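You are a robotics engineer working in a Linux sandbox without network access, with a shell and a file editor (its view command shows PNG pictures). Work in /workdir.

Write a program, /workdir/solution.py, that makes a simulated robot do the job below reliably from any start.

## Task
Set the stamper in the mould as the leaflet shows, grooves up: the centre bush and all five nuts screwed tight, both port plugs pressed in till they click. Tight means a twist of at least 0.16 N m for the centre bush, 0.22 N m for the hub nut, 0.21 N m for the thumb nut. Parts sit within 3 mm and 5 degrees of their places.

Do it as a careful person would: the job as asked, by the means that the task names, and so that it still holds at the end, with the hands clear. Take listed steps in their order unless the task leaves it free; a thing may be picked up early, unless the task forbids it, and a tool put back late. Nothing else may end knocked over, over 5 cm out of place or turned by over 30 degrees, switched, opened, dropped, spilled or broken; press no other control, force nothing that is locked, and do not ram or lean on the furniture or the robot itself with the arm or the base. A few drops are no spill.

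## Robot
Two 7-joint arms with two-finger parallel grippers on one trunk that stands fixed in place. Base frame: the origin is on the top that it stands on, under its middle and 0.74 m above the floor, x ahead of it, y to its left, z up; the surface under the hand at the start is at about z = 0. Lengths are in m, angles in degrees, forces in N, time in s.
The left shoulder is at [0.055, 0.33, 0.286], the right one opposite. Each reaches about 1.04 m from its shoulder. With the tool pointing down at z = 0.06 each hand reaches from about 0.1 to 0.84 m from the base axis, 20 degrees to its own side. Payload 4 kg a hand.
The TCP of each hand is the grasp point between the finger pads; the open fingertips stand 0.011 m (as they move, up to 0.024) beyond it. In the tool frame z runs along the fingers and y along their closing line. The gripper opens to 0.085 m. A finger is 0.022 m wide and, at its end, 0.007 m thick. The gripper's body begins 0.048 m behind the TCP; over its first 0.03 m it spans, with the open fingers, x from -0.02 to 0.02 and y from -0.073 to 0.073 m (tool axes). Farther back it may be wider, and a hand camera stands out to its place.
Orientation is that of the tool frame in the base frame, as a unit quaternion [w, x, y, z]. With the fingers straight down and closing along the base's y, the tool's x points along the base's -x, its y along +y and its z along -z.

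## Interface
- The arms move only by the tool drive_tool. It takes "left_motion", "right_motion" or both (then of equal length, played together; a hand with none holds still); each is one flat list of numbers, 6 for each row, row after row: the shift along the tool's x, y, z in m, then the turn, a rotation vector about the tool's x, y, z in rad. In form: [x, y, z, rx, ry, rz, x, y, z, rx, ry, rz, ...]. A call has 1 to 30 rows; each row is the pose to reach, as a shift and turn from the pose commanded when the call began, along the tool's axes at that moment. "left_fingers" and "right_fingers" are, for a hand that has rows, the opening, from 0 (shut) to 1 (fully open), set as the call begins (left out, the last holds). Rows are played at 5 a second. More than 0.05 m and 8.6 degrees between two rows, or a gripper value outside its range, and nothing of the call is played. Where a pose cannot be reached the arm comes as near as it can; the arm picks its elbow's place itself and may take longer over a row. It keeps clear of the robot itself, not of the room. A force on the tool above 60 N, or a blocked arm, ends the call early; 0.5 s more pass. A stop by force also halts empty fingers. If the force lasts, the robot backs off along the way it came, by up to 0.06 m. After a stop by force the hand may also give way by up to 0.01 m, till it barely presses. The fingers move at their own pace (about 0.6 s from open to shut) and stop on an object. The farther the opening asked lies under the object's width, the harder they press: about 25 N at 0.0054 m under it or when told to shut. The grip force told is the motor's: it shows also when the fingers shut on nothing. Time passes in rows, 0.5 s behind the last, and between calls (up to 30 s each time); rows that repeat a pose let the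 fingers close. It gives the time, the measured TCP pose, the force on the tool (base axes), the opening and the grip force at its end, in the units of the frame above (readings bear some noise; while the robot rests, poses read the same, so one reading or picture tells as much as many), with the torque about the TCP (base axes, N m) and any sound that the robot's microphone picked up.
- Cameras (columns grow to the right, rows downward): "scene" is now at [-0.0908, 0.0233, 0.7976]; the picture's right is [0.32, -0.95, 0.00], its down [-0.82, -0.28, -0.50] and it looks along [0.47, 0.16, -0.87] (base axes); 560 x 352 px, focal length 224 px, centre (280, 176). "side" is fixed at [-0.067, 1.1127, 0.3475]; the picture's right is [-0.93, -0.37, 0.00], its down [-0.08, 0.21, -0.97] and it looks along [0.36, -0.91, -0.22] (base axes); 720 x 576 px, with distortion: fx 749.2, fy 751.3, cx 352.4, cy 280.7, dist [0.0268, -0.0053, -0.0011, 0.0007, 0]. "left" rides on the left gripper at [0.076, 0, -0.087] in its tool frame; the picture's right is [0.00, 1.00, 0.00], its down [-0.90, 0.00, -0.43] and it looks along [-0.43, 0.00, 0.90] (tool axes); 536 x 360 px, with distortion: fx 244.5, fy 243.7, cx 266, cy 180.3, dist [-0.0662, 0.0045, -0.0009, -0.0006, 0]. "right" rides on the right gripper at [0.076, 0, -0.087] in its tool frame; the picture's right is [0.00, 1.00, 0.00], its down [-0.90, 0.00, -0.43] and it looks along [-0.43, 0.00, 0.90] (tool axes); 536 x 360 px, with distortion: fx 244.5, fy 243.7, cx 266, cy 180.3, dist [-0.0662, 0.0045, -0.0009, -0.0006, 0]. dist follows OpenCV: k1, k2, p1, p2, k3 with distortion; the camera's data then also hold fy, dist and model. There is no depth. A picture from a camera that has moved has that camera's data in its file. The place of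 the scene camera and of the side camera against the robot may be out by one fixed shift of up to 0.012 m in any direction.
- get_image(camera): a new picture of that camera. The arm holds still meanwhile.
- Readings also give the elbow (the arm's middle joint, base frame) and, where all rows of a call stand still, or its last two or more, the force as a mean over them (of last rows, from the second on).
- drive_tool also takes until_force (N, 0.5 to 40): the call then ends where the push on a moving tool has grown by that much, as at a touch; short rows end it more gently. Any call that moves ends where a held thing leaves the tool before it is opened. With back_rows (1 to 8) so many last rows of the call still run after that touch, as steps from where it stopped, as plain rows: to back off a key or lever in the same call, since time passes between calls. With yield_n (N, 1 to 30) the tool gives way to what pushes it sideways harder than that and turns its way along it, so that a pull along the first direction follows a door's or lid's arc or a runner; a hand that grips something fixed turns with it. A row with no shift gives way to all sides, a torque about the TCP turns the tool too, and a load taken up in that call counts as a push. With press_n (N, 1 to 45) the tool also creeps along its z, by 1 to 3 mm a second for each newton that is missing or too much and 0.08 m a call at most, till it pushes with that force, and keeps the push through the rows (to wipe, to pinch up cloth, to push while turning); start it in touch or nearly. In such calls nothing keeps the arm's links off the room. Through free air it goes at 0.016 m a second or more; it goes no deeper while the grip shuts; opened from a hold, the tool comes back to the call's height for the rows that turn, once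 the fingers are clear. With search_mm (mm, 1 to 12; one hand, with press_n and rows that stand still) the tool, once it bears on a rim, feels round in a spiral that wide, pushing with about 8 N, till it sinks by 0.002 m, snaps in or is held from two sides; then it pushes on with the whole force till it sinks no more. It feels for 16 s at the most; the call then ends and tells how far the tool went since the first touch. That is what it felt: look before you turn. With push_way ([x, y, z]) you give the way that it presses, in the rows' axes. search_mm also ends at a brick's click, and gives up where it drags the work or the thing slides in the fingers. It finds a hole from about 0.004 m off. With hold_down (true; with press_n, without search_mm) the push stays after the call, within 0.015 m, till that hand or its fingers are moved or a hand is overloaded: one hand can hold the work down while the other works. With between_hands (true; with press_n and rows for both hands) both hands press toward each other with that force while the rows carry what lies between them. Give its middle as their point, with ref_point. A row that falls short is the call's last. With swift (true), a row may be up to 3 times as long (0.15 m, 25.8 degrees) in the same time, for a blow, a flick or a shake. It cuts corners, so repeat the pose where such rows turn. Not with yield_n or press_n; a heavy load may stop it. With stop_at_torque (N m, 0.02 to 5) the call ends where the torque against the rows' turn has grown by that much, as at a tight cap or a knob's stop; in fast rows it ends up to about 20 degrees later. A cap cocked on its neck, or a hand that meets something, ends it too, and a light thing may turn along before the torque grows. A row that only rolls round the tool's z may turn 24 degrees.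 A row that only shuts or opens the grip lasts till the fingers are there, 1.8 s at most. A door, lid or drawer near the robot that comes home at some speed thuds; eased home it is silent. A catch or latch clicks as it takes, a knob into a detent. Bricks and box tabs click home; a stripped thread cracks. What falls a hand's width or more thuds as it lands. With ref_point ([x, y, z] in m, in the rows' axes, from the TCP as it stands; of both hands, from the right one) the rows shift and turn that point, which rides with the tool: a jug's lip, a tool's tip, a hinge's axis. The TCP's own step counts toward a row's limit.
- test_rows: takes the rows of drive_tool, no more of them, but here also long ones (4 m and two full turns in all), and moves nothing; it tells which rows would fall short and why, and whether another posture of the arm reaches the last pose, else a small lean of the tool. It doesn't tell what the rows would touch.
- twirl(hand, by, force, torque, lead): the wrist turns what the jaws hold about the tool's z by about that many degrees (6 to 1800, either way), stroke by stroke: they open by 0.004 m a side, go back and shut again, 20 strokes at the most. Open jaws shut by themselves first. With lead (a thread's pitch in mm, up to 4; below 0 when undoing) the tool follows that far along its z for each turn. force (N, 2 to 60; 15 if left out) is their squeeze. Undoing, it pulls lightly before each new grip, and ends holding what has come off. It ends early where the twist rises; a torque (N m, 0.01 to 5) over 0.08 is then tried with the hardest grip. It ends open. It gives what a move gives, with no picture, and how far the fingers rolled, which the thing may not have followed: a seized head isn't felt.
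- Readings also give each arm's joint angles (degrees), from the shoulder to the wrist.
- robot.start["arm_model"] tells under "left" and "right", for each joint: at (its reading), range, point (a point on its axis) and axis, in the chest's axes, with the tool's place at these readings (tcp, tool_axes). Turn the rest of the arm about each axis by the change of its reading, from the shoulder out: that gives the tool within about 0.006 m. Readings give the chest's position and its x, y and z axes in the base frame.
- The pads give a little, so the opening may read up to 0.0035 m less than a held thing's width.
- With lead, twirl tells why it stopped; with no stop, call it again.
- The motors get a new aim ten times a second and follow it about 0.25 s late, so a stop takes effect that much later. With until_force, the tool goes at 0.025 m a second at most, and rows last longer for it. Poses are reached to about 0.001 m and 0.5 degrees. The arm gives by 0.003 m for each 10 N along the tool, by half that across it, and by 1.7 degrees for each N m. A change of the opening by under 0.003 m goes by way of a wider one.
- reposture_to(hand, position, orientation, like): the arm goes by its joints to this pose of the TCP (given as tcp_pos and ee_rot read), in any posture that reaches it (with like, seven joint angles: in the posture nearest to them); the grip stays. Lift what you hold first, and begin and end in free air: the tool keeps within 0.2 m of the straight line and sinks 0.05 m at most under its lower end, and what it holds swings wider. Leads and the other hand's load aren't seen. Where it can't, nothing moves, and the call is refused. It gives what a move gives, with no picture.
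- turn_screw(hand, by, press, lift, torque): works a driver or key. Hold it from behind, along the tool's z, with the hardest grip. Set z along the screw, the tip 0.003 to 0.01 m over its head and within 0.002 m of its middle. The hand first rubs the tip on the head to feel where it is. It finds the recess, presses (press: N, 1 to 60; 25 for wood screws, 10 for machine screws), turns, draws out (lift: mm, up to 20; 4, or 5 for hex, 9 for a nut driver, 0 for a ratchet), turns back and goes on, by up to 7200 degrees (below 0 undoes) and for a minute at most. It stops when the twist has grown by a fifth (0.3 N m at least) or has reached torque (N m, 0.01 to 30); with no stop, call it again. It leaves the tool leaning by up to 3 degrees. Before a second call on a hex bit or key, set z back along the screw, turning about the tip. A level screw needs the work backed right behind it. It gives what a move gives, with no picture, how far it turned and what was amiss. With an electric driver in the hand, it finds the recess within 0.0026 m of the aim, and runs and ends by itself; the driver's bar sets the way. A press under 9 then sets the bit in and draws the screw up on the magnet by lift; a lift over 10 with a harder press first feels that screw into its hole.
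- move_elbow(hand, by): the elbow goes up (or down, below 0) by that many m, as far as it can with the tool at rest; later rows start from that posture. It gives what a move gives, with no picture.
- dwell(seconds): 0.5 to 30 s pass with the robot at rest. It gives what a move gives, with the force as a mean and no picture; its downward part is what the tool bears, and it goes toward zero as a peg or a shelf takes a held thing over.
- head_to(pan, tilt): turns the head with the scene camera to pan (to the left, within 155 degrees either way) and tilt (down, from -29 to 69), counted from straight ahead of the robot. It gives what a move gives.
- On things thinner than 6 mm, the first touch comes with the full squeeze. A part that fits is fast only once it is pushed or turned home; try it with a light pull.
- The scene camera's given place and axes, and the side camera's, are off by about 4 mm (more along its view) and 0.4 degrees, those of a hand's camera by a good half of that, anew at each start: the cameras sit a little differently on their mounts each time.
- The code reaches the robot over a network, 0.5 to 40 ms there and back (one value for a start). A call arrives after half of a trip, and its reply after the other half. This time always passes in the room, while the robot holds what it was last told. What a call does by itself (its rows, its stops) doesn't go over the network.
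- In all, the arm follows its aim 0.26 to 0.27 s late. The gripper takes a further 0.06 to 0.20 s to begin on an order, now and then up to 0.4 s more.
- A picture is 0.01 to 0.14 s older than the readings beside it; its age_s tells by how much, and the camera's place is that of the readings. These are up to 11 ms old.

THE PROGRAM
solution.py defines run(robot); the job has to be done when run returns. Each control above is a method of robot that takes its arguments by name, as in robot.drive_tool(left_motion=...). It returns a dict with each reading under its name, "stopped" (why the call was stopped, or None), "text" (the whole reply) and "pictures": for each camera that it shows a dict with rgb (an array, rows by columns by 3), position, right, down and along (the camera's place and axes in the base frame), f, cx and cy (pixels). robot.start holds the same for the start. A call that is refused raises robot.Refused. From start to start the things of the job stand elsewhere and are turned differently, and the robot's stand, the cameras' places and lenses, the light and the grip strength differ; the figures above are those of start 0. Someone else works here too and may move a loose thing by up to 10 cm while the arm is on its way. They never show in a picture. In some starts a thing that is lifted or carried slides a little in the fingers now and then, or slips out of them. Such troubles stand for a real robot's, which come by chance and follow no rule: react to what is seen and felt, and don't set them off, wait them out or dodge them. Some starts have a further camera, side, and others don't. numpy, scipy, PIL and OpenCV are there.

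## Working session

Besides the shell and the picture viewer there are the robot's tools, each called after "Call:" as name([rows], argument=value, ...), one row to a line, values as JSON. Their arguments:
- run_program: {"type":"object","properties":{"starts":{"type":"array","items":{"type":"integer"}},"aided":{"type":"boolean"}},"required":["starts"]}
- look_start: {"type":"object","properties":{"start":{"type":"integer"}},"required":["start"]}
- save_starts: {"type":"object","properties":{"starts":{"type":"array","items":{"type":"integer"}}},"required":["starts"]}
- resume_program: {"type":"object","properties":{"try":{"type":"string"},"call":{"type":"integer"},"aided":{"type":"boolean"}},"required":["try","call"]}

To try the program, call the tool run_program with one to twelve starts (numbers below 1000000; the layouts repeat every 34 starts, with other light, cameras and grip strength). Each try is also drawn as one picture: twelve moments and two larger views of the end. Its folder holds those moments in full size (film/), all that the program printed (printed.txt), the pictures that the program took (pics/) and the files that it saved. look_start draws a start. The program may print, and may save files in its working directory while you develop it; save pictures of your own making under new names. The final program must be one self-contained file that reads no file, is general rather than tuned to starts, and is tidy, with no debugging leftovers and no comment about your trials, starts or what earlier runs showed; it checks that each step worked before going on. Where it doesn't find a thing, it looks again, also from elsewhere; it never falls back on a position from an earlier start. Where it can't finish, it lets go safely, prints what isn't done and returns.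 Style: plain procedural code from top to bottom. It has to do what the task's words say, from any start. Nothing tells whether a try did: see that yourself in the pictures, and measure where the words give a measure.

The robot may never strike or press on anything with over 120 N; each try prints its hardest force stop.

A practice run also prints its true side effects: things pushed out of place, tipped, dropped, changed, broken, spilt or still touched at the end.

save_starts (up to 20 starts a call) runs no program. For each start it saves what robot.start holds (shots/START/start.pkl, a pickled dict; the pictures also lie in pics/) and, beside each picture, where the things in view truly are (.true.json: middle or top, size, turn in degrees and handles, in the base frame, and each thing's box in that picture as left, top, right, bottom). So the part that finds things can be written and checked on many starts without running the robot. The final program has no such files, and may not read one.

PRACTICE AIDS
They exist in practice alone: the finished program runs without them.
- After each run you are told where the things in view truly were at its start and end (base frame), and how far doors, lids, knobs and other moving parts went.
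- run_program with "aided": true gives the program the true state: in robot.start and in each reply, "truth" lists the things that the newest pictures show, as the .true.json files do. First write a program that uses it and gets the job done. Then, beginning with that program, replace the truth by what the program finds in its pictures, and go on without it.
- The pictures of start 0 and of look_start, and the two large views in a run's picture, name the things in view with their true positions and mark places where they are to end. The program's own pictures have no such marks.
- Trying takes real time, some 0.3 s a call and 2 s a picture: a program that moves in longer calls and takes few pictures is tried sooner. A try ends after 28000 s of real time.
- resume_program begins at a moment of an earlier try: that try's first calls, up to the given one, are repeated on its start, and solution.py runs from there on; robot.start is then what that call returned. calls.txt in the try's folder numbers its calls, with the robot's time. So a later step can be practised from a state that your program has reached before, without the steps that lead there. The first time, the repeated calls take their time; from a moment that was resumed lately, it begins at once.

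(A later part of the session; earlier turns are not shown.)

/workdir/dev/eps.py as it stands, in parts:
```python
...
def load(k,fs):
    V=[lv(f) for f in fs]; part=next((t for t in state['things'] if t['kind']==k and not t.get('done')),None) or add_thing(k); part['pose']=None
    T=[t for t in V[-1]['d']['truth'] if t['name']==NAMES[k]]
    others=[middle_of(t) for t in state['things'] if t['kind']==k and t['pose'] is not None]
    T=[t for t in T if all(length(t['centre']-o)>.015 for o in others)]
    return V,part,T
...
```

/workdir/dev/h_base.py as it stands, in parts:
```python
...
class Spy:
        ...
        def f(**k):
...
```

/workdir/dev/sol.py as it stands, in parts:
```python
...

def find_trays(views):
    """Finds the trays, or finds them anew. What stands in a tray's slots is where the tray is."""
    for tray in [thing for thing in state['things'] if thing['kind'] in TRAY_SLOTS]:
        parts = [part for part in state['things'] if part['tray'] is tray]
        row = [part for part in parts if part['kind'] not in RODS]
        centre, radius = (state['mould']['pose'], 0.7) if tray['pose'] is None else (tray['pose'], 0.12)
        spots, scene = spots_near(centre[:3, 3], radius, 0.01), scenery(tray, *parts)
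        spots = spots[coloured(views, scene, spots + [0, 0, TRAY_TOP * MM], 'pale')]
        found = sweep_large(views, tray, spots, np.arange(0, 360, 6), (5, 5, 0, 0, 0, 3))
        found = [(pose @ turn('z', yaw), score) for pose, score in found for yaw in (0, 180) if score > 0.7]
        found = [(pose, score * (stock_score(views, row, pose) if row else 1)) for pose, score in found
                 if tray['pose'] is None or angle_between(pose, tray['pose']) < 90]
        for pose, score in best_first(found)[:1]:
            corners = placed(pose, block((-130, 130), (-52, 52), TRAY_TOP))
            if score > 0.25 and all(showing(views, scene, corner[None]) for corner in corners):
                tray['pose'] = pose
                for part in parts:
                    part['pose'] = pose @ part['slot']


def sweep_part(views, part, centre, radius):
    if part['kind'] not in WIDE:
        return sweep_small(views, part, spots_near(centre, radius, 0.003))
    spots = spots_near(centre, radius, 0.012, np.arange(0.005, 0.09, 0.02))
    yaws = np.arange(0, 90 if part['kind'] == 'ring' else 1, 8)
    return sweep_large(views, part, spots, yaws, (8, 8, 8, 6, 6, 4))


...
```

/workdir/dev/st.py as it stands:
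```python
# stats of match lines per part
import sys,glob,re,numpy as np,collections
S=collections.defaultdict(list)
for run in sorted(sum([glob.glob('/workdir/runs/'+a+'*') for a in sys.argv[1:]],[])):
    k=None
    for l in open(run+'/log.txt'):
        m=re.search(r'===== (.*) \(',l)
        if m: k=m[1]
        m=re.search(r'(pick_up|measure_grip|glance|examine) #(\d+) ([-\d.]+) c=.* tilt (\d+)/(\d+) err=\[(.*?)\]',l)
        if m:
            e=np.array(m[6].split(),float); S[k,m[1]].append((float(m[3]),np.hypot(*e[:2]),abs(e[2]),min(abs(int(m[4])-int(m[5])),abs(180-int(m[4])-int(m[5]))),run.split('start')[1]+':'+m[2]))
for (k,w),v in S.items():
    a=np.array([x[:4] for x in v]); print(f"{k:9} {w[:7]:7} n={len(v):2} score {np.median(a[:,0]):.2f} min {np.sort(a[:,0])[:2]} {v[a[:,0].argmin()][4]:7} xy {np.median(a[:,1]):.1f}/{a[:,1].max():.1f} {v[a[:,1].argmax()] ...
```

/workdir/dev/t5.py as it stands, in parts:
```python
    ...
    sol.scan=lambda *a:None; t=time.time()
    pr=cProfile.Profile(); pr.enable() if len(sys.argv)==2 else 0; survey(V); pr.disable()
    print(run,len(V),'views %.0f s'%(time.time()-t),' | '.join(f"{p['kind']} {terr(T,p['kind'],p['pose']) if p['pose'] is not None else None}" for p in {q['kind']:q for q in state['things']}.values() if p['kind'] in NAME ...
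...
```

Call:
run_program(starts=[22,23,24,27,28,29,30,31,33,34,54,41], aided=true)

```text
start 22: the program ran to its end; ended at 1452 s after 518 calls; force stops 0; side effects: none; picture: runs/023_start22/film.png
truly, at the start (base frame, m): guide pillar middle [0.17, 0.143, 0.053], turned 112.0 degrees; guide pillar middle [0.192, 0.087, 0.053], turned 112.0 degrees; nickel stamper middle [0.445, -0.006, 0.051], turned 97.0 degrees; centre pin middle [0.215, 0.031, 0.042], turned 112.0 degrees; clamp ring middle [0.443, -0.596, 0.031], turned -91.0 degrees; spacer sleeve middle [0.142, 0.078, 0.042], turned 112.0 degrees; spacer sleeve middle [0.161, 0.031, 0.042], turned 112.0 degrees; spacer sleeve middle [0.179, -0.015, 0.042], turned 112.0 degrees; spacer sleeve middle [0.198, -0.062, 0.042], turned 112.0 degrees; centre bush middle [0.242, -0.033, 0.053], turned 112.0 degrees; hub nut middle [0.29, -0.549, 0.033], turned 90.0 degrees; thumb nut middle [0.238, -0.499, 0.034], turned 90.0 degrees; thumb nut middle [0.238, -0.549, 0.034], turned 90.0 degrees; thumb nut middle [0.239, -0.599, 0.034], turned 90.0 degrees; thumb nut middle [0.239, -0.649, 0.034], turned 90.0 degrees; red port plug middle [0.494, -0.443, 0.017], turned 75.0 degrees
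truly, at the end (base frame, m): guide pillar middle [0.444, -0.135, 0.055], turned 71.0 degrees; guide pillar middle [0.445, -0.405, 0.055], turned 12.0 degrees; nickel stamper middle [0.36, -0.27, 0.065], turned 67.0 degrees; centre pin middle [0.359, -0.27, 0.066], turned 64.0 degrees; clamp ring middle [0.36, -0.271, 0.065], turned 0.0 degrees; spacer sleeve middle [0.278, -0.187, 0.044], turned 51.0 degrees; spacer sleeve middle [0.441, -0.352, 0.044], turned 32.0 degrees; spacer sleeve middle [0.277, -0.351, 0.044], turned 122.0 degrees; spacer sleeve middle [0.442, -0.188, 0.044], turned 72.0 degrees; hub nut middle [0.359, -0.27, 0.078], turned 120.0 degrees; thumb nut middle [0.441, -0.188, 0.079], turned 125.0 degrees; thumb nut middle [0.277, -0.352, 0.087], turned 138.0 degrees; thumb nut middle [0.441, -0.352, 0.079], turned 115.0 degrees; thumb nut middle [0.277, -0.188, 0.079], turned 151.0 degrees; red port plug middle [0.314, -0.135, 0.031], turned 66.0 degrees; blue port plug middle [0.314, -0.405, 0.031], turned -100.0 degrees
The stamper is set.

start 23: the program ran to its end; ended at 1694 s after 568 calls; force stops 0; side effects: none; picture: runs/023_start23/film.png
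truly, at the start (base frame, m): guide pillar middle [0.244, 0.637, 0.053], turned 66.0 degrees; guide pillar middle [0.22, 0.582, 0.053], turned 66.0 degrees; nickel stamper middle [0.42, 0.484, 0.051], turned 85.0 degrees; centre pin middle [0.196, 0.527, 0.042], turned 66.0 degrees; clamp ring middle [0.411, -0.091, 0.031], turned -95.0 degrees; spacer sleeve middle [0.178, 0.612, 0.042], turned 66.0 degrees; spacer sleeve middle [0.158, 0.566, 0.042], turned 66.0 degrees; spacer sleeve middle [0.138, 0.52, 0.042], turned 66.0 degrees; spacer sleeve middle [0.117, 0.474, 0.042], turned 66.0 degrees; centre bush middle [0.169, 0.463, 0.053], turned 66.0 degrees; hub nut middle [0.191, 0.053, 0.033], turned 103.0 degrees; thumb nut middle [0.129, 0.089, 0.034], turned 103.0 degrees; thumb nut middle [0.14, 0.041, 0.034], turned 103.0 degrees; thumb nut middle [0.151, -0.008, 0.034], turned 103.0 degrees; thumb nut middle [0.163, -0.057, 0.034], turned 103.0 degrees; red port plug middle [0.264, -0.254, 0.017], turned 95.0 degrees
truly, at the end (base frame, m): guide pillar middle [0.444, 0.365, 0.055], turned 46.0 degrees; guide pillar middle [0.444, 0.095, 0.055], turned -24.0 degrees; nickel stamper middle [0.359, 0.23, 0.065], turned 45.0 degrees; centre pin middle [0.359, 0.23, 0.066], turned -13.0 degrees; clamp ring middle [0.36, 0.23, 0.065], turned 0.0 degrees; spacer sleeve middle [0.277, 0.312, 0.044], turned -85.0 degrees; spacer sleeve middle [0.441, 0.147, 0.044], turned -23.0 degrees; spacer sleeve middle [0.277, 0.149, 0.044], turned -14.0 degrees; spacer sleeve middle [0.441, 0.313, 0.044], turned 46.0 degrees; centre bush middle [0.359, 0.23, 0.055], turned -5.0 degrees; hub nut middle [0.359, 0.23, 0.078], turned 119.0 degrees; thumb nut middle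 [0.441, 0.312, 0.079], turned 133.0 degrees; thumb nut middle [0.277, 0.148, 0.079], turned 87.0 degrees; thumb nut middle [0.441, 0.148, 0.079], turned 111.0 degrees; thumb nut middle [0.277, 0.312, 0.079], turned 151.0 degrees; red port plug middle [0.314, 0.365, 0.031], turned 175.0 degrees
The stamper is set.

start 24: the program ran to its end; ended at 1728 s after 574 calls; force stops 0; side effects: none; picture: runs/023_start24/film.png
truly, at the start (base frame, m): guide pillar middle [0.194, 0.169, 0.053], turned 87.0 degrees; guide pillar middle [0.191, 0.109, 0.053], turned 87.0 degrees; nickel stamper middle [0.393, 0.117, 0.051], turned 89.0 degrees; centre pin middle [0.189, 0.049, 0.042], turned 87.0 degrees; clamp ring middle [0.449, -0.48, 0.031], turned -90.0 degrees; spacer sleeve middle [0.142, 0.121, 0.042], turned 87.0 degrees; spacer sleeve middle [0.14, 0.072, 0.042], turned 87.0 degrees; spacer sleeve middle [0.137, 0.022, 0.042], turned 87.0 degrees; spacer sleeve middle [0.135, -0.028, 0.042], turned 87.0 degrees; centre bush middle [0.18, -0.04, 0.053], turned 65.0 degrees; hub nut middle [0.298, -0.432, 0.033], turned 88.0 degrees; thumb nut middle [0.248, -0.38, 0.034], turned 88.0 degrees; thumb nut middle [0.246, -0.43, 0.034], turned 88.0 degrees; thumb nut middle [0.245, -0.48, 0.034], turned 88.0 degrees; thumb nut middle [0.243, -0.53, 0.034], turned 88.0 degrees; red port plug middle [0.355, -0.649, 0.017], turned -78.0 degrees
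truly, at the end (base frame, m): guide pillar middle [0.443, -0.035, 0.055], turned 66.0 degrees; guide pillar middle [0.444, -0.305, 0.055], turned -23.0 degrees; nickel stamper middle [0.359, -0.17, 0.065], turned 59.0 degrees; centre pin middle [0.359, -0.17, 0.066], turned 58.0 degrees; clamp ring middle [0.359, -0.169, 0.065], turned 0.0 degrees; spacer sleeve middle [0.277, -0.087, 0.044], turned 37.0 degrees; spacer sleeve middle [0.441, -0.253, 0.044], turned 6.0 degrees; spacer sleeve middle [0.277, -0.251, 0.044], turned 97.0 degrees; spacer sleeve middle [0.441, -0.088, 0.044], turned 7.0 degrees; centre bush middle [0.359, -0.17, 0.055], turned 74.0 degrees; hub nut middle [0.359, -0.17, 0.078], turned 101.0 degrees; thumb nut middle [0.441, -0.088, 0.079], turned 102.0 degrees; thumb nut middle [0.277, -0.252, 0.079], turned 111.0 degrees; thumb nut middle [0.441, -0.252, 0.079], turned 110.0 degrees; thumb nut middle [0.277, -0.088, 0.079], turned 157.0 degrees; red port plug middle [0.314, -0.035, 0.031], turned 62.0 degrees
The stamper is set.

start 27: the program ran to its end; ended at 1660 s after 553 calls; force stops 0; side effects: none; picture: runs/023_start27/film.png
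truly, at the start (base frame, m): guide pillar middle [0.235, 0.335, 0.053], turned 93.0 degrees; guide pillar middle [0.238, 0.275, 0.053], turned 93.0 degrees; nickel stamper middle [0.471, 0.273, 0.051], turned 94.0 degrees; centre pin middle [0.241, 0.215, 0.042], turned 93.0 degrees; clamp ring middle [0.434, -0.379, 0.031], turned -91.0 degrees; spacer sleeve middle [0.188, 0.282, 0.042], turned 93.0 degrees; spacer sleeve middle [0.19, 0.233, 0.042], turned 93.0 degrees; spacer sleeve middle [0.193, 0.183, 0.042], turned 93.0 degrees; spacer sleeve middle [0.196, 0.133, 0.042], turned 93.0 degrees; centre bush middle [0.181, 0.337, 0.053], turned 131.0 degrees; hub nut middle [0.265, -0.336, 0.033], turned 84.0 degrees; thumb nut middle [0.219, -0.281, 0.034], turned 84.0 degrees; thumb nut middle [0.214, -0.33, 0.034], turned 84.0 degrees; thumb nut middle [0.208, -0.38, 0.034], turned 84.0 degrees; thumb nut middle [0.202, -0.43, 0.034], turned 84.0 degrees; red port plug middle [0.188, -0.179, 0.017], turned 153.0 degrees
truly, at the end (base frame, m): guide pillar middle [0.444, 0.065, 0.055], turned 64.0 degrees; guide pillar middle [0.444, -0.205, 0.055], turned 74.0 degrees; nickel stamper middle [0.359, -0.07, 0.065], turned 54.0 degrees; centre pin middle [0.359, -0.07, 0.066], turned 64.0 degrees; clamp ring middle [0.359, -0.071, 0.065], turned 0.0 degrees; spacer sleeve middle [0.277, 0.011, 0.044], turned 84.0 degrees; spacer sleeve middle [0.441, -0.151, 0.044], turned 30.0 degrees; spacer sleeve middle [0.278, -0.152, 0.044], turned 62.0 degrees; spacer sleeve middle [0.441, 0.012, 0.044], turned 74.0 degrees; centre bush middle [0.359, -0.07, 0.055], turned 83.0 degrees; hub nut middle [0.359, -0.07, 0.078], turned 94.0 degrees; thumb nut middle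 [0.441, 0.012, 0.079], turned 60.0 degrees; thumb nut middle [0.277, -0.152, 0.079], turned 78.0 degrees; thumb nut middle [0.441, -0.152, 0.079], turned 89.0 degrees; thumb nut middle [0.277, 0.012, 0.079], turned 67.0 degrees; red port plug middle [0.314, 0.065, 0.031], turned 152.0 degrees
The stamper is set.

start 28: the program ran to its end; ended at 2157 s after 908 calls; force stops 0; side effects: none; picture: runs/023_start28/film.png
truly, at the start (base frame, m): guide pillar middle [0.222, 0.359, 0.053], turned 91.0 degrees; guide pillar middle [0.223, 0.299, 0.053], turned 91.0 degrees; nickel stamper middle [0.403, 0.269, 0.051], turned 65.0 degrees; centre pin middle [0.224, 0.239, 0.042], turned 91.0 degrees; clamp ring middle [0.456, -0.405, 0.031], turned -88.0 degrees; spacer sleeve middle [0.173, 0.308, 0.042], turned 91.0 degrees; spacer sleeve middle [0.174, 0.258, 0.042], turned 91.0 degrees; spacer sleeve middle [0.175, 0.208, 0.042], turned 91.0 degrees; spacer sleeve middle [0.175, 0.158, 0.042], turned 91.0 degrees; centre bush middle [0.227, 0.169, 0.053], turned 91.0 degrees; hub nut middle [0.292, -0.411, 0.033], turned 166.0 degrees; thumb nut middle [0.231, -0.299, 0.034], turned 93.0 degrees; thumb nut middle [0.234, -0.349, 0.034], turned 93.0 degrees; thumb nut middle [0.237, -0.399, 0.034], turned 93.0 degrees; thumb nut middle [0.24, -0.449, 0.034], turned 93.0 degrees; red port plug middle [0.17, -0.335, 0.017], turned -4.0 degrees
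truly, at the end (base frame, m): guide pillar middle [0.444, 0.065, 0.055], turned 61.0 degrees; guide pillar middle [0.445, -0.205, 0.055], turned 28.0 degrees; nickel stamper middle [0.359, -0.07, 0.065], turned 25.0 degrees; centre pin middle [0.359, -0.07, 0.066], turned 73.0 degrees; clamp ring middle [0.359, -0.07, 0.065], turned 0.0 degrees; spacer sleeve middle [0.277, 0.012, 0.044], turned -62.0 degrees; spacer sleeve middle [0.442, -0.152, 0.044], turned -18.0 degrees; spacer sleeve middle [0.277, -0.151, 0.044], turned 11.0 degrees; spacer sleeve middle [0.441, 0.013, 0.044], turned 171.0 degrees; centre bush middle [0.359, -0.07, 0.055], turned 68.0 degrees; hub nut middle [0.359, -0.07, 0.078], turned -178.0 degrees; thumb nut middle [0.441, 0.012, 0.079], turned 93.0 degrees; thumb nut middle [0.277, -0.152, 0.079], turned 89.0 degrees; thumb nut middle [0.441, -0.152, 0.079], turned 96.0 degrees; thumb nut middle [0.277, 0.012, 0.079], turned 150.0 degrees; red port plug middle [0.314, 0.065, 0.031], turned -84.0 degrees
The stamper is set.

start 29: the program did not end by itself; ended at 158 s after 93 calls; force stops 0; side effects: md bush is still touched; picture: runs/023_start29/film.png
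truly, at the start (base frame, m): guide pillar middle [0.277, 0.622, 0.053], turned 56.0 degrees; guide pillar middle [0.243, 0.573, 0.053], turned 56.0 degrees; nickel stamper middle [0.456, 0.557, 0.051], turned 92.0 degrees; centre pin middle [0.209, 0.523, 0.042], turned 56.0 degrees; clamp ring middle [0.445, -0.058, 0.031], turned -95.0 degrees; spacer sleeve middle [0.207, 0.609, 0.042], turned 56.0 degrees; spacer sleeve middle [0.179, 0.568, 0.042], turned 56.0 degrees; spacer sleeve middle [0.151, 0.527, 0.042], turned 56.0 degrees; spacer sleeve middle [0.123, 0.486, 0.042], turned 56.0 degrees; centre bush middle [0.198, 0.481, 0.053], turned 149.0 degrees; hub nut middle [0.288, 0.005, 0.033], turned -13.0 degrees; thumb nut middle [0.227, 0.022, 0.034], turned 91.0 degrees; thumb nut middle [0.228, -0.028, 0.034], turned 91.0 degrees; thumb nut middle [0.23, -0.078, 0.034], turned 91.0 degrees; thumb nut middle [0.231, -0.128, 0.034], turned 91.0 degrees; red port plug middle [0.135, -0.062, 0.017], turned -59.0 degrees
truly, at the end (base frame, m): guide pillar middle [0.277, 0.622, 0.053], turned 56.0 degrees; guide pillar middle [0.243, 0.573, 0.053], turned 56.0 degrees; nickel stamper middle [0.456, 0.557, 0.051], turned 92.0 degrees; centre pin middle [0.209, 0.523, 0.042], turned 56.0 degrees; clamp ring middle [0.445, -0.058, 0.031], turned -95.0 degrees; spacer sleeve middle [0.207, 0.609, 0.042], turned 56.0 degrees; spacer sleeve middle [0.179, 0.568, 0.042], turned 56.0 degrees; spacer sleeve middle [0.151, 0.527, 0.042], turned 56.0 degrees; spacer sleeve middle [0.123, 0.486, 0.042], turned 56.0 degrees; centre bush middle [0.359, 0.229, 0.09], turned 88.0 degrees; hub nut middle [0.288, 0.005, 0.033], turned -13.0 degrees; thumb nut middle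 [0.227, 0.022, 0.034], turned 91.0 degrees; thumb nut middle [0.228, -0.028, 0.034], turned 91.0 degrees; thumb nut middle [0.23, -0.078, 0.034], turned 91.0 degrees; thumb nut middle [0.231, -0.128, 0.034], turned 91.0 degrees; red port plug middle [0.135, -0.062, 0.017], turned -59.0 degrees

start 30: the program ran to its end; ended at 1883 s after 697 calls; force stops 0; side effects: none; picture: runs/023_start30/film.png
truly, at the start (base frame, m): guide pillar middle [0.266, 0.297, 0.053], turned 98.0 degrees; guide pillar middle [0.274, 0.237, 0.053], turned 98.0 degrees; nickel stamper middle [0.449, 0.211, 0.051], turned 91.0 degrees; centre pin middle [0.282, 0.178, 0.042], turned 98.0 degrees; clamp ring middle [0.449, -0.445, 0.031], turned -90.0 degrees; spacer sleeve middle [0.223, 0.24, 0.042], turned 98.0 degrees; spacer sleeve middle [0.23, 0.191, 0.042], turned 98.0 degrees; spacer sleeve middle [0.237, 0.141, 0.042], turned 98.0 degrees; spacer sleeve middle [0.244, 0.092, 0.042], turned 98.0 degrees; centre bush middle [0.294, 0.109, 0.053], turned 98.0 degrees; hub nut middle [0.298, -0.384, 0.033], turned 88.0 degrees; thumb nut middle [0.248, -0.332, 0.034], turned 88.0 degrees; thumb nut middle [0.246, -0.382, 0.034], turned 88.0 degrees; thumb nut middle [0.243, -0.432, 0.034], turned 88.0 degrees; thumb nut middle [0.241, -0.482, 0.034], turned 88.0 degrees; red port plug middle [0.17, -0.532, 0.017], turned 44.0 degrees
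truly, at the end (base frame, m): guide pillar middle [0.445, 0.015, 0.055], turned 67.0 degrees; guide pillar middle [0.444, -0.255, 0.055], turned 67.0 degrees; nickel stamper middle [0.359, -0.12, 0.065], turned 61.0 degrees; centre pin middle [0.359, -0.12, 0.066], turned 67.0 degrees; clamp ring middle [0.36, -0.12, 0.065], turned 0.0 degrees; spacer sleeve middle [0.277, -0.038, 0.044], turned 38.0 degrees; spacer sleeve middle [0.441, -0.202, 0.044], turned 70.0 degrees; spacer sleeve middle [0.276, -0.202, 0.044], turned 73.0 degrees; spacer sleeve middle [0.441, -0.038, 0.044], turned 38.0 degrees; centre bush middle [0.359, -0.12, 0.055], turned 91.0 degrees; hub nut middle [0.359, -0.12, 0.078], turned 48.0 degrees; thumb nut middle [0.441, -0.038, 0.079], turned 36.0 degrees; thumb nut middle [0.277, -0.202, 0.079], turned 70.0 degrees; thumb nut middle [0.441, -0.202, 0.079], turned -16.0 degrees; thumb nut middle [0.277, -0.038, 0.079], turned 88.0 degrees; red port plug middle [0.314, 0.015, 0.031], turned 154.0 degrees
The stamper is set.

start 31: the program ran to its end; ended at 1595 s after 581 calls; force stops 0; side effects: none; picture: runs/023_start31/film.png
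truly, at the start (base frame, m): guide pillar middle [0.247, 0.087, 0.053], turned 69.0 degrees; guide pillar middle [0.226, 0.03, 0.053], turned 69.0 degrees; nickel stamper middle [0.422, -0.023, 0.051], turned 89.0 degrees; centre pin middle [0.205, -0.026, 0.042], turned 69.0 degrees; clamp ring middle [0.471, -0.619, 0.031], turned -94.0 degrees; spacer sleeve middle [0.183, 0.057, 0.042], turned 69.0 degrees; spacer sleeve middle [0.165, 0.011, 0.042], turned 69.0 degrees; spacer sleeve middle [0.147, -0.036, 0.042], turned 69.0 degrees; spacer sleeve middle [0.13, -0.083, 0.042], turned 69.0 degrees; centre bush middle [0.187, -0.112, 0.053], turned -22.0 degrees; hub nut middle [0.289, -0.54, 0.033], turned 86.0 degrees; thumb nut middle [0.241, -0.486, 0.034], turned 86.0 degrees; thumb nut middle [0.237, -0.536, 0.034], turned 86.0 degrees; thumb nut middle [0.234, -0.586, 0.034], turned 86.0 degrees; thumb nut middle [0.23, -0.636, 0.034], turned 86.0 degrees; red port plug middle [0.146, -0.598, 0.017], turned -180.0 degrees
truly, at the end (base frame, m): guide pillar middle [0.444, -0.135, 0.055], turned 40.0 degrees; guide pillar middle [0.444, -0.406, 0.055], turned -49.0 degrees; nickel stamper middle [0.359, -0.27, 0.065], turned 70.0 degrees; centre pin middle [0.359, -0.27, 0.066], turned 23.0 degrees; clamp ring middle [0.36, -0.269, 0.065], turned 0.0 degrees; spacer sleeve middle [0.277, -0.189, 0.044], turned 27.0 degrees; spacer sleeve middle [0.442, -0.352, 0.044], turned 8.0 degrees; spacer sleeve middle [0.277, -0.352, 0.044], turned 108.0 degrees; spacer sleeve middle [0.44, -0.188, 0.044], turned 29.0 degrees; centre bush middle [0.359, -0.27, 0.055], turned -72.0 degrees; hub nut middle [0.359, -0.27, 0.078], turned 99.0 degrees; thumb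 nut middle [0.441, -0.188, 0.079], turned 119.0 degrees; thumb nut middle [0.277, -0.352, 0.087], turned 126.0 degrees; thumb nut middle [0.441, -0.352, 0.079], turned 111.0 degrees; thumb nut middle [0.277, -0.188, 0.079], turned 171.0 degrees; red port plug middle [0.314, -0.135, 0.031], turned -38.0 degrees
The stamper is set.

start 33: the program ran to its end; ended at 1620 s after 529 calls; force stops 0; side effects: none; picture: runs/023_start33/film.png
truly, at the start (base frame, m): guide pillar middle [0.212, 0.203, 0.053], turned 82.0 degrees; guide pillar middle [0.203, 0.143, 0.053], turned 82.0 degrees; nickel stamper middle [0.397, 0.187, 0.051], turned 117.0 degrees; centre pin middle [0.195, 0.084, 0.042], turned 82.0 degrees; clamp ring middle [0.442, -0.484, 0.031], turned -91.0 degrees; spacer sleeve middle [0.155, 0.16, 0.042], turned 82.0 degrees; spacer sleeve middle [0.148, 0.111, 0.042], turned 82.0 degrees; spacer sleeve middle [0.141, 0.061, 0.042], turned 82.0 degrees; spacer sleeve middle [0.135, 0.012, 0.042], turned 82.0 degrees; centre bush middle [0.187, 0.014, 0.053], turned 82.0 degrees; hub nut middle [0.255, -0.436, 0.033], turned -11.0 degrees; thumb nut middle [0.205, -0.406, 0.034], turned 90.0 degrees; thumb nut middle [0.205, -0.456, 0.034], turned 90.0 degrees; thumb nut middle [0.205, -0.506, 0.034], turned 90.0 degrees; thumb nut middle [0.204, -0.556, 0.034], turned 90.0 degrees; red port plug middle [0.359, -0.621, 0.017], turned 77.0 degrees
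truly, at the end (base frame, m): guide pillar middle [0.444, -0.035, 0.055], turned 52.0 degrees; guide pillar middle [0.444, -0.305, 0.055], turned 42.0 degrees; nickel stamper middle [0.36, -0.17, 0.065], turned 87.0 degrees; centre pin middle [0.359, -0.17, 0.066], turned 36.0 degrees; clamp ring middle [0.359, -0.17, 0.065], turned 0.0 degrees; spacer sleeve middle [0.278, -0.088, 0.044], turned 29.0 degrees; spacer sleeve middle [0.441, -0.253, 0.044], turned -6.0 degrees; spacer sleeve middle [0.276, -0.252, 0.044], turned 61.0 degrees; spacer sleeve middle [0.441, -0.088, 0.044], turned 98.0 degrees; centre bush middle [0.359, -0.17, 0.055], turned 43.0 degrees; hub nut middle [0.359, -0.17, 0.078], turned 4.0 degrees; thumb nut middle [0.441, -0.088, 0.079], turned 111.0 degrees; thumb nut middle [0.277, -0.252, 0.079], turned 135.0 degrees; thumb nut middle [0.441, -0.252, 0.079], turned 129.0 degrees; thumb nut middle [0.277, -0.088, 0.079], turned 174.0 degrees; red port plug middle [0.314, -0.035, 0.031], turned 157.0 degrees
The stamper is set.

start 34: the program ran to its end; ended at 1861 s after 704 calls; force stops 0; side effects: none; picture: runs/023_start34/film.png
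truly, at the start (base frame, m): guide pillar middle [0.234, 0.635, 0.053], turned 78.0 degrees; guide pillar middle [0.221, 0.577, 0.053], turned 78.0 degrees; nickel stamper middle [0.434, 0.537, 0.051], turned 85.0 degrees; centre pin middle [0.209, 0.518, 0.042], turned 78.0 degrees; clamp ring middle [0.446, -0.091, 0.031], turned -90.0 degrees; spacer sleeve middle [0.175, 0.597, 0.042], turned 78.0 degrees; spacer sleeve middle [0.164, 0.548, 0.042], turned 78.0 degrees; spacer sleeve middle [0.153, 0.499, 0.042], turned 78.0 degrees; spacer sleeve middle [0.142, 0.451, 0.042], turned 78.0 degrees; centre bush middle [0.189, 0.428, 0.053], turned 146.0 degrees; hub nut middle [0.296, -0.081, 0.033], turned -120.0 degrees; thumb nut middle [0.241, -0.005, 0.034], turned 91.0 degrees; thumb nut middle [0.241, -0.055, 0.034], turned 91.0 degrees; thumb nut middle [0.242, -0.105, 0.034], turned 91.0 degrees; thumb nut middle [0.242, -0.155, 0.034], turned 91.0 degrees; red port plug middle [0.326, -0.235, 0.028], turned 32.0 degrees
truly, at the end (base frame, m): guide pillar middle [0.444, 0.365, 0.055], turned 37.0 degrees; guide pillar middle [0.444, 0.095, 0.055], turned -22.0 degrees; nickel stamper middle [0.359, 0.23, 0.065], turned 65.0 degrees; centre pin middle [0.359, 0.23, 0.066], turned 18.0 degrees; clamp ring middle [0.359, 0.231, 0.065], turned 0.0 degrees; spacer sleeve middle [0.277, 0.312, 0.044], turned 48.0 degrees; spacer sleeve middle [0.441, 0.147, 0.044], turned -10.0 degrees; spacer sleeve middle [0.277, 0.148, 0.044], turned 88.0 degrees; spacer sleeve middle [0.44, 0.312, 0.044], turned -61.0 degrees; centre bush middle [0.359, 0.23, 0.055], turned 97.0 degrees; hub nut middle [0.359, 0.23, 0.078], turned -125.0 degrees; thumb nut middle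 [0.441, 0.312, 0.079], turned 124.0 degrees; thumb nut middle [0.277, 0.148, 0.079], turned 102.0 degrees; thumb nut middle [0.441, 0.148, 0.079], turned 76.0 degrees; thumb nut middle [0.277, 0.312, 0.079], turned 134.0 degrees; red port plug middle [0.314, 0.365, 0.031], turned -1.0 degrees
The stamper is set.

start 54: the program ran to its end; ended at 1750 s after 592 calls; force stops 0; side effects: none; picture: runs/023_start54/film.png
truly, at the start (base frame, m): guide pillar middle [0.244, 0.678, 0.053], turned 105.0 degrees; guide pillar middle [0.259, 0.62, 0.053], turned 105.0 degrees; nickel stamper middle [0.456, 0.525, 0.051], turned 91.0 degrees; centre pin middle [0.274, 0.562, 0.042], turned 105.0 degrees; clamp ring middle [0.377, -0.061, 0.031], turned -101.0 degrees; spacer sleeve middle [0.208, 0.617, 0.042], turned 105.0 degrees; spacer sleeve middle [0.221, 0.569, 0.042], turned 105.0 degrees; spacer sleeve middle [0.234, 0.52, 0.042], turned 105.0 degrees; spacer sleeve middle [0.246, 0.472, 0.042], turned 105.0 degrees; centre bush middle [0.28, 0.506, 0.053], turned -151.0 degrees; hub nut middle [0.172, -0.037, 0.033], turned 95.0 degrees; thumb nut middle [0.116, 0.009, 0.034], turned 95.0 degrees; thumb nut middle [0.12, -0.041, 0.034], turned 95.0 degrees; thumb nut middle [0.124, -0.091, 0.034], turned 95.0 degrees; thumb nut middle [0.128, -0.141, 0.034], turned 95.0 degrees; red port plug middle [0.106, -0.228, 0.028], turned -173.0 degrees
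truly, at the end (base frame, m): guide pillar middle [0.444, 0.365, 0.055], turned 75.0 degrees; guide pillar middle [0.444, 0.095, 0.055], turned 0.0 degrees; nickel stamper middle [0.36, 0.23, 0.065], turned 51.0 degrees; centre pin middle [0.359, 0.23, 0.066], turned 24.0 degrees; clamp ring middle [0.359, 0.231, 0.065], turned -90.0 degrees; spacer sleeve middle [0.277, 0.313, 0.044], turned 54.0 degrees; spacer sleeve middle [0.441, 0.148, 0.044], turned 15.0 degrees; spacer sleeve middle [0.277, 0.148, 0.044], turned 61.0 degrees; spacer sleeve middle [0.442, 0.312, 0.044], turned 106.0 degrees; centre bush middle [0.359, 0.23, 0.055], turned 153.0 degrees; hub nut middle [0.359, 0.23, 0.078], turned 101.0 degrees; thumb nut middle [0.441, 0.312, 0.079], turned 136.0 degrees; thumb nut middle [0.277, 0.148, 0.079], turned 120.0 degrees; thumb nut middle [0.441, 0.148, 0.079], turned 130.0 degrees; thumb nut middle [0.277, 0.312, 0.079], turned 133.0 degrees; red port plug middle [0.314, 0.365, 0.031], turned -155.0 degrees
The stamper is set.

start 41: the program ran to its end; ended at 1929 s after 711 calls; force stops 0; side effects: none; picture: runs/023_start41/film.png
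truly, at the start (base frame, m): guide pillar middle [0.276, 0.639, 0.053], turned 86.0 degrees; guide pillar middle [0.272, 0.579, 0.053], turned 86.0 degrees; nickel stamper middle [0.429, 0.514, 0.051], turned 91.0 degrees; centre pin middle [0.267, 0.519, 0.042], turned 86.0 degrees; clamp ring middle [0.37, -0.041, 0.031], turned -95.0 degrees; spacer sleeve middle [0.223, 0.593, 0.042], turned 86.0 degrees; spacer sleeve middle [0.219, 0.543, 0.042], turned 86.0 degrees; spacer sleeve middle [0.215, 0.493, 0.042], turned 86.0 degrees; spacer sleeve middle [0.211, 0.443, 0.042], turned 86.0 degrees; centre bush middle [0.264, 0.449, 0.053], turned 86.0 degrees; hub nut middle [0.184, -0.009, 0.033], turned 93.0 degrees; thumb nut middle [0.13, 0.038, 0.034], turned 93.0 degrees; thumb nut middle [0.132, -0.012, 0.034], turned 93.0 degrees; thumb nut middle [0.135, -0.062, 0.034], turned 93.0 degrees; thumb nut middle [0.138, -0.112, 0.034], turned 93.0 degrees; red port plug middle [0.18, 0.108, 0.017], turned -151.0 degrees
truly, at the end (base frame, m): guide pillar middle [0.444, 0.365, 0.055], turned 56.0 degrees; guide pillar middle [0.444, 0.095, 0.055], turned -5.0 degrees; nickel stamper middle [0.359, 0.23, 0.065], turned 46.0 degrees; centre pin middle [0.359, 0.23, 0.066], turned 124.0 degrees; clamp ring middle [0.359, 0.23, 0.065], turned -90.0 degrees; spacer sleeve middle [0.277, 0.312, 0.044], turned 55.0 degrees; spacer sleeve middle [0.442, 0.148, 0.044], turned 6.0 degrees; spacer sleeve middle [0.277, 0.147, 0.044], turned -16.0 degrees; spacer sleeve middle [0.441, 0.312, 0.044], turned -52.0 degrees; centre bush middle [0.359, 0.23, 0.055], turned 31.0 degrees; hub nut middle [0.359, 0.23, 0.078], turned 74.0 degrees; thumb nut middle [0.441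, 0.312, 0.079], turned 148.0 degrees; thumb nut middle [0.277, 0.148, 0.079], turned 108.0 degrees; thumb nut middle [0.441, 0.148, 0.079], turned 114.0 degrees; thumb nut middle [0.277, 0.312, 0.079], turned 139.0 degrees; red port plug middle [0.314, 0.365, 0.031], turned -31.0 degrees
The stamper is set.
```

```bash
cd /workdir; ls runs/023_start29 | grep -v pkl; tail -3 runs/023_start29/calls.txt | cut -c1-300; cat runs/023_start29/printed.txt | tail; tail -5 runs/023_start29/log.txt | cut -c1-250; tail -3 runs/023_start29/rd.txt| cut -c1-250; echo; dev/B 023_start22 0 9000 | grep -A3 "thumb" | cut -c1-200;  dev/B 023_start31 0 9000 | grep -A3 "thumb" | cut -c1-200
```

```text
calls.txt
film
film.png
log.txt
pics
printed.txt
rd.txt
solution.py
91 156.6 s drive_tool
92 156.6 s get_image
93 158.3 s drive_tool
 147  373  reach_for -> left [ 42.4   0.1 -22.4  -7.9   0.3] cramped=False span=22 to [359.3 230.6  33. ]
 147  374   pick_up #85 0.90 c=[198.3 481.8  52. ] tilt 0/0 err=[ 0.3  0.8 -1. ] 
 153  384   measure_grip #89 0.89 c=[198.3 481.   82.6] tilt 1/0 err=[-0.7  0.  -0.4] d=[-0.6  0.  -0.1] 0.3deg
 153  384  pick_up -> True p=[200.6 482.1 113. ] F=[ 0.1  0.  -3. ] M=[ 1. -2.  0.] gap=22.8 g=45.1
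 156  388   measure_grip #92 0.85 c=[360.4 230.6  98. ] tilt 0/1 err=[-0.6  1.6 -1. ] d=[ 0. -0. -0.] 0.0deg
87 151.8 drive_ l set_fingers<pick_up p [200.3, 481.6, 83.2] F [-0.2, 0.1, 0.2] M [-0.02, 0.0, 0.0] gap 22.8 J [-55, 20, -16, 141, 18, 29, 4] 
88 153.6 drive_ l glide<rise p [200.5, 481.1, 113.0] F [0.1, 0.0, -3.0] M [0.01, -0.02, 0.0] gap 22.8 J [-58, 14, -19, 138, 13, 36, 9] 
91 156.6 drive_ l travel<go_to_best p [362.2, 228.2, 129.1] F [-0.3, -0.2, -2.6] M [0.0, 0.01, -0.02] gap 22.8 J [-9, 28, -40, 117, 24, 51, -6] 

==thumb nut (82, 82) r-8>z79 p1.03 m.99 held m.87 put g.96 screwT pressT
==thumb nut (-82, -82) r-8>z79 p1.03 m.93 held m.87 put g.94 FAILED no hand can get over the thumb nut
==thumb nut (82, -82) r-8>z79 p1.02 m.97 held m.94 put g.95 screwT pressT
==thumb nut (-82, 82) r-8>z79 p1.04 m.99 held m.96 sank put g.95 screwT pressT
==pillar (85, 135) r0>z10 p.93 m.62 held m.62 put g.90
==pillar (85, -135) r-0>z10 p.89 m.68 held m.59 put g.74
==red plug (-45, 135)
==thumb nut (82, 82) r-8>z79 p1.03 m.99 held m.83 put g.96 screwT pressT
==thumb nut (-82, -82) r-8>z79 p1.00 m.94 held m.89 put g.92 FAILED no hand can get over the thumb nut
==thumb nut (82, -82) r0>z79 p1.03 m.95 held m.91 put g.95 screwT pressT
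==thumb nut (-82, 82) r-8>z79 p1.04 m.98 held m.95 put g.96 screwT pressT
==pillar (85, 135) r-0>z10 p.89 m.56 held m.61 put g.94
==pillar (85, -135) r-0>z10 p.87 m.61 held m.66 sank put g.85
==red plug (-45, 135)
```

```bash
cd /workdir; free -m; cat /sys/fs/cgroup/memory.max /sys/fs/cgroup/memory.peak /sys/fs/cgroup/memory.events 2>&1; dmesg 2>&1 | tail -5 | cut -c1-250; python3 - <<'E'
import pickle
s=pickle.load(open('shots/0/start.pkl','rb')); print(s['arm_model']['right']['range'])
E
grep -h find_mould runs/02[0-3]*/log.txt | sed 's/.*\[//; s/\].*//' | awk '{printf "%d,%d\n",($1+5)/10,($2+1005)/10-100}' | sort | uniq -c
```

```text
               total        used        free      shared  buff/cache   available
Mem:            3984         368        3222          13         630        3616
Swap:              0           0           0
cat: /sys/fs/cgroup/memory.max: No such file or directory
cat: /sys/fs/cgroup/memory.peak: No such file or directory
cat: /sys/fs/cgroup/memory.events: No such file or directory
bash: line 173: dmesg: command not found
[[-175.0, 175.0], [-126.0, 126.0], [-175.0, 175.0], [2.0, 145.0], [-175.0, 175.0], [-117.0, 117.0], [-175.0, 175.0]]
      1 31,-6
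      2 36,-11
      9 36,-16
      4 36,-26
      3 36,-6
     11 36,23
      2 36,3
      2 36,8
```

```bash
cd /workdir; for s in 28 30 34 41 54; do echo "--$s"; dev/B 023_start$s 0 9000 90 | grep -vE "^==[a-z ]+ \([-0-9, ]+\) [lr]-?[0-9]+>z[0-9]+ p[.0-9]+ (m[.0-9]+ )?held (m[.0-9]+ )*(sank )?put( g[.0-9]+)?( screwT)?( pressT)?$" | cut -c1-200; done; python3 dev/st.py 023_
```

```text
--28
scan
==bush (0, 0) l0>z33 p.21e25 MISS
163: [#97 0.92 217,203,52 t0/0 e1] l-8>z33 p.90 m.93 held SLIP noput
199: scan scan [#175 0.90 273,120,26 t0/0 e1] l0>z33 p.88 m.87 held m.88 put g.90 screwT pressT
==sleeve (82, -82) r-8>z28 p.99 m1.01 held SLIP noput
665: scan [#358 0.86 370,126,9 t89/90 e1] r-29>z0 p.85 m.68 held m.94 put
722: [#387 0.98 359,150,16 t0/180 e1] r0>z28 p.90 m1.01 held m.89 put g.85
==sleeve (-82, 82) OOR r-8>z28 p.90 m.89 held SLIP noput
777: scan scan [#474 0.92 203,300,34 t90/90 e1] dragT
903: [#527 0.88 202,294,34 t90/90 e1] dragT
943: [#559 0.90 202,284,34 t85/90 e1] R10>z9 p.88 m.84 held m.87 put
989: [#582 0.89 339,150,9 t89/90 e1] r-19>z28 p.89 m.81 held m.85 put g.77
==ring (0, 0) r0>z59 p.86 m.77 held m.75e5 put g.91
==red plug (-45, 135)
2028: [#837 0.98 170,-335,16 t0/0 e1] l-8>z18 p.97 m.66 held m.56 sank put g.84 pressT
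==blue plug (-45, -135)
2096: [#880 0.96 154,-407,16 t0] r-24>z18 p.90 m.75 held m.71 m.71 put g.77 pressT
--30
scan
==hub nut (0, 0) l8>z76 p1.01 SLIP MISS
316: [#159 0.99 297,-385,33 t0/0 e1] l16>z76 p1.06 m1.05 held m.85 put g1.00 screwT pressT
==sleeve (82, -82) l-8>z28 p.99 m.91 held SLIP noput
575: scan scan [#310 0.96 285,108,42 t0/0 e1] l-0>z28 p.97 m1.00 held m.87 put g.69
==ring (0, 0) r0>z59 p.90 m.78e5 held m.81e8 put g.90
==thumb nut (82, -82) l16>z79 p.98 m.89 held SLIP noput
1228: scan scan [#514 0.98 280,-406,34 t1/0 e1] l17>z79 p1.01 m.86 held m.85 put g.94 screwT pressT
==red plug (-45, 135)
1782: [#637 0.96 169,-533,16 t2/0 e2] r-8>z18 p.97 m.77 held m.60e3 sank put g.77 pressT
==blue plug (-45, -135)
1834: [#672 0.99 308,-600,16 t0] r-0>z18 p.95 m.78 held m.65 put g.74 pressT
--34
scan
==thumb nut (-82, 82) l-8>z79 p1.04 SLIP MISS
1265: [#405 1.00 242,-153,34 t1/0 e1] l-7>z79 p1.04 m.95 held m.89 put g.95 screwT pressT
==red plug (-45, 135)
1574: [#495 0.92 365,-241,10 t91/90 e1] l-9>z11 p.91 m.67 held m.69 put
1609: [#520 0.91 274,-305,11 t93/90 e0] l2>z11 p.86 m.80 held m.83 put
1638: [#546 0.85 383,-232,11 t92/90 e1] l37>z18 p.90 m.80 held SLIP noput
1666: scan [#584 0.92 433,-190,17 t178/180 e1] l51>z11 p.93 m.77 held m.80 put
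1723: [#611 0.87 378,-231,10 t92/90 e1] l3>z11 p.87 m.80 held m.85 put
1750: [#634 0.86 279,-305,11 t89/90 e1] l44>z18 p.83 m.78 held m.82 sank put g.72 pressT
==blue plug (-45, -135)
1807: [#677 0.97 162,9,16 t1] l-1>z18 p.98 m.75 held m.58 sank put g.74 pressT
--41
scan
==hub nut (0, 0) l0>z76 p.98 m.70 held SLIP noput
318: scan [#166 0.86 253,16,7 t1/180 e1] l0>z76 p.76 m.68 held m.72 put g.97 screwT pressT
==pin (0, 0) l-0>z41 p1.02 held SLIP noput
497: scan scan [#266 0.73 392,454,3 t88/90 e2] dragT
604: [#281 0.70 370,446,2 t89/90 e4] L-9>z4 p.79e6 m.42e4 held put
671: [#314 0.71 320,-232,3 t90/90 e3] l30>z41 p.57 MISS
697: [#332 0.73 320,-232,3 t89/90 e3] l29>z41 p.64 m.62 held put pressT
==red plug (-45, 135)
1824: [#649 1.01 179,108,16 t0/0 e1] l-8>z18 p.96 m.67 held m.53 put g.81 pressT
==blue plug (-45, -135)
1874: [#684 0.99 183,-236,17 t1] l-1>z18 p.99 m.69 held m.47 sank put g.73 pressT
--54
scan
==red plug (-45, 135)
1545: [#474 0.93 102,-240,11 t92/90 e1] r-33>z11 p.85 m.90 held m.85 put
1606: [#507 0.90 423,-210,11 t90/90 e0] l45>z18 p.83 m.82 held m.82 put g.76 pressT
==blue plug (-45, -135)
1678: [#553 1.02 337,-218,17 t0] l0>z18 p1.00 m.67 held m.64 m.58 sank put g.66
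1721: [#582 0.79 314,96,36 t7] pressT
bush      pick_up n=15 score 0.90 min [0.21 0.87] 28:82   xy 0.8/25.3 28:82   z 0.3/1.1 tilt 1
bush      measure n=25 score 0.89 min [0.84 0.85] 31:83   xy 0.7/1.7 29:92   z 0.7/1.2 tilt 1
bush      glance  n=11 score 0.85 min [0.81 0.83] 22:95   xy 0.9/1.4 30:104  z 1.2/1.6 tilt 1
stamper   pick_up n=11 score 1.00 min [0.79 0.96] 31:115  xy 0.6/0.9 33:114  z 0.1/0.8 tilt 0
stamper   measure n=22 score 0.81 min [0.73 0.73] 27:124  xy 0.8/1.4 30:132  z 0.4/1.3 tilt 1
stamper   glance  n=11 score 0.75 min [0.72 0.74] 41:133  xy 0.9/1.3 22:134  z 0.1/0.3 tilt 0
hub nut   pick_up n=13 score 0.98 min [0.76 0.92] 41:169  xy 0.9/1.4 30:143  z 0.2/0.7 tilt 3
hub nut   measure n=23 score 0.87 min [0.68 0.7 ] 41:173  xy 0.8/2.0 41:176  z 0.3/1.2 tilt 1
hub nut   glance  n=11 score 0.95 min [0.92 0.93] 22:149  xy 0.6/0.8 30:178  z 0.4/1.1 tilt 1
sleeve    pick_up n=49 score 0.98 min [0.85 0.88] 28:364  xy 0.9/1.7 27:235  z 0.5/0.9 tilt 5
sleeve    measure n=95 score 0.89 min [0.66 0.68] 41:382  xy 0.7/2.0 27:239  z 0.3/1.0 tilt 1
sleeve    glance  n=44 score 0.79 min [0.65 0.66] 22:237  xy 0.9/1.7 23:216  z 0.9/1.8 tilt 1
ring      pick_up n=11 score 0.90 min [0.86 0.86] 28:601  xy 0.6/1.8 30:352  z 0.1/0.5 tilt 0
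ring      measure n=22 score 0.79 min [0.73 0.73] 22:263  xy 0.9/2.0 31:259  z 1.4/7.5 tilt 3
ring      glance  n=11 score 0.91 min [0.87 0.88] 34:263  xy 0.7/1.4 24:279  z 0.3/0.7 tilt 0
thumb nut pick_up n=46 score 1.01 min [0.9  0.94] 54:265  xy 0.7/1.5 41:559  z 0.0/0.3 tilt 1
thumb nut measure n=89 score 0.90 min [0.73 0.77] 30:419  xy 0.8/1.7 31:329  z 0.3/1.1 tilt 3
thumb nut glance  n=44 score 0.96 min [0.92 0.93] 31:322  xy 0.6/1.3 22:379  z 0.2/0.9 tilt 1
pillar    pick_up n=22 score 0.88 min [0.79 0.83] 28:808  xy 0.9/1.4 34:473  z 0.0/0.0 tilt 0
pillar    measure n=44 score 0.61 min [0.5 0.5] 41:613  xy 0.9/1.6 28:797  z 0.6/1.7 tilt 1
pillar    glance  n=22 score 0.88 min [0.72 0.74] 34:470  xy 0.8/1.8 28:822  z 1.6/2.5 tilt 0
red plug  pick_up n=18 score 0.92 min [0.83 0.83] 34:637  xy 0.8/1.4 30:640  z 0.3/1.0 tilt 3
red plug  measure n=35 score 0.77 min [0.44 0.53] 22:460  xy 0.9/2.6 30:647  z 0.5/2.6 tilt 3
red plug  glance  n=11 score 0.77 min [0.72 0.75] 34:655  xy 0.7/1.2 22:465  z 1.2/2.3 tilt 2
pin       pick_up n= 3 score 0.64 min [0.57 0.64] 41:320  xy 2.0/5.5 41:287  z 1.4/2.0 tilt 1
pin       measure n= 2 score 0.52 min [0.42 0.62] 41:292  xy 2.8/4.3 41:292  z 0.9/1.2 tilt 2
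```

```bash
cd /workdir/dev; cat > t13.py <<'E'
import resource,sys
sys.argv=['x','023_start29','023_start29']
R=lambda s:print(s,resource.getrusage(0).ru_maxrss//1024)
from off import *
R('import')
for n in ('find_trays','sweep_part'):
    def w(f,n=n):
        def g(*a):
            R('pre'); t=time.time(); r=f(*a); R(n+' %.1f'%(time.time()-t)); return r
        return g
    setattr(sol,n,w(getattr(sol,n)))
sys.argv=sys.argv[:2]
exec(open('t5.py').read().replace('len(sys.argv)==2','0'))
print({k:(v.dtype) for k,v in V[0]['maps'].items()},V[0]['edges'].dtype)
E
python3 t13.py | cut -c1-250 | tr '\n' ';'; python3 - <<'E'
import pickle,collections
D=pickle.load(open('moulds.pkl','rb')); C=collections.defaultdict(list)
for s,(M,sc) in D.items(): C[(round(round((M[0,3]-.01)/.05)*.05+.01,2),round(round((M[1,3]-.03)/.05)*.05+.03,2))].append(int(s))
print(dict(C))
E
```

```text
import 77;pre 325;find_trays 7.8 384;pre 384;sweep_part 5.3 384;pre 384;sweep_part 2.5 384;pre 384;sweep_part 2.7 384;pre 384;sweep_part 5.8 384;pre 384;sweep_part 3.0 384;pre 384;sweep_part 3.6 384;pre 384;sweep_part 3.4 425;pre 425;sweep_part 4.1 426;023_start29 18 views 38 s pin [ 0.2  1.5 -0. ] tilt 0/0 | thumb nut [-0.   1.5  0. ] tilt 0/0 | ring [-0.2  0.2 -0.3] tilt 0/0 | stamper [ 0.3  1.3 -0.4] tilt 0/0 | bush [ 0.7  1.  -1. ] tilt 0/0 | hub nut [ 0.2  0.4 -0.1] tilt 0/0 | red plug [ 0.6  ;   stock [0.91, -0.05, 0.93, 0.0];{'mat': dtype('float32'), 'red': dtype('float32'), 'blue': dtype('float32'), 'orange': dtype('float32'), 'brass': dtype('float32'), 'black': dtype('float32'), 'pale': dtype('float32'), 'steel': dtype('float32'), 'glint': dtype('float32'), 'gleam': dt;{(0.36, 0.23): [0, 6, 7, 9, 20, 23, 29], (0.36, 0.03): [1, 18, 26], (0.36, -0.17): [2, 10, 11, 13, 15, 16, 21, 24, 33], (0.36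, -0.27): [3, 4, 22, 25, 31], (0.36, 0.08): [5, 12], (0.31, -0.07): [8], (0.36, -0.12): [14, 30], (0.36, -0.07): [17, 27, 28], (0.36, -0.02): [19], (0.31, 0.03): [32]}
```

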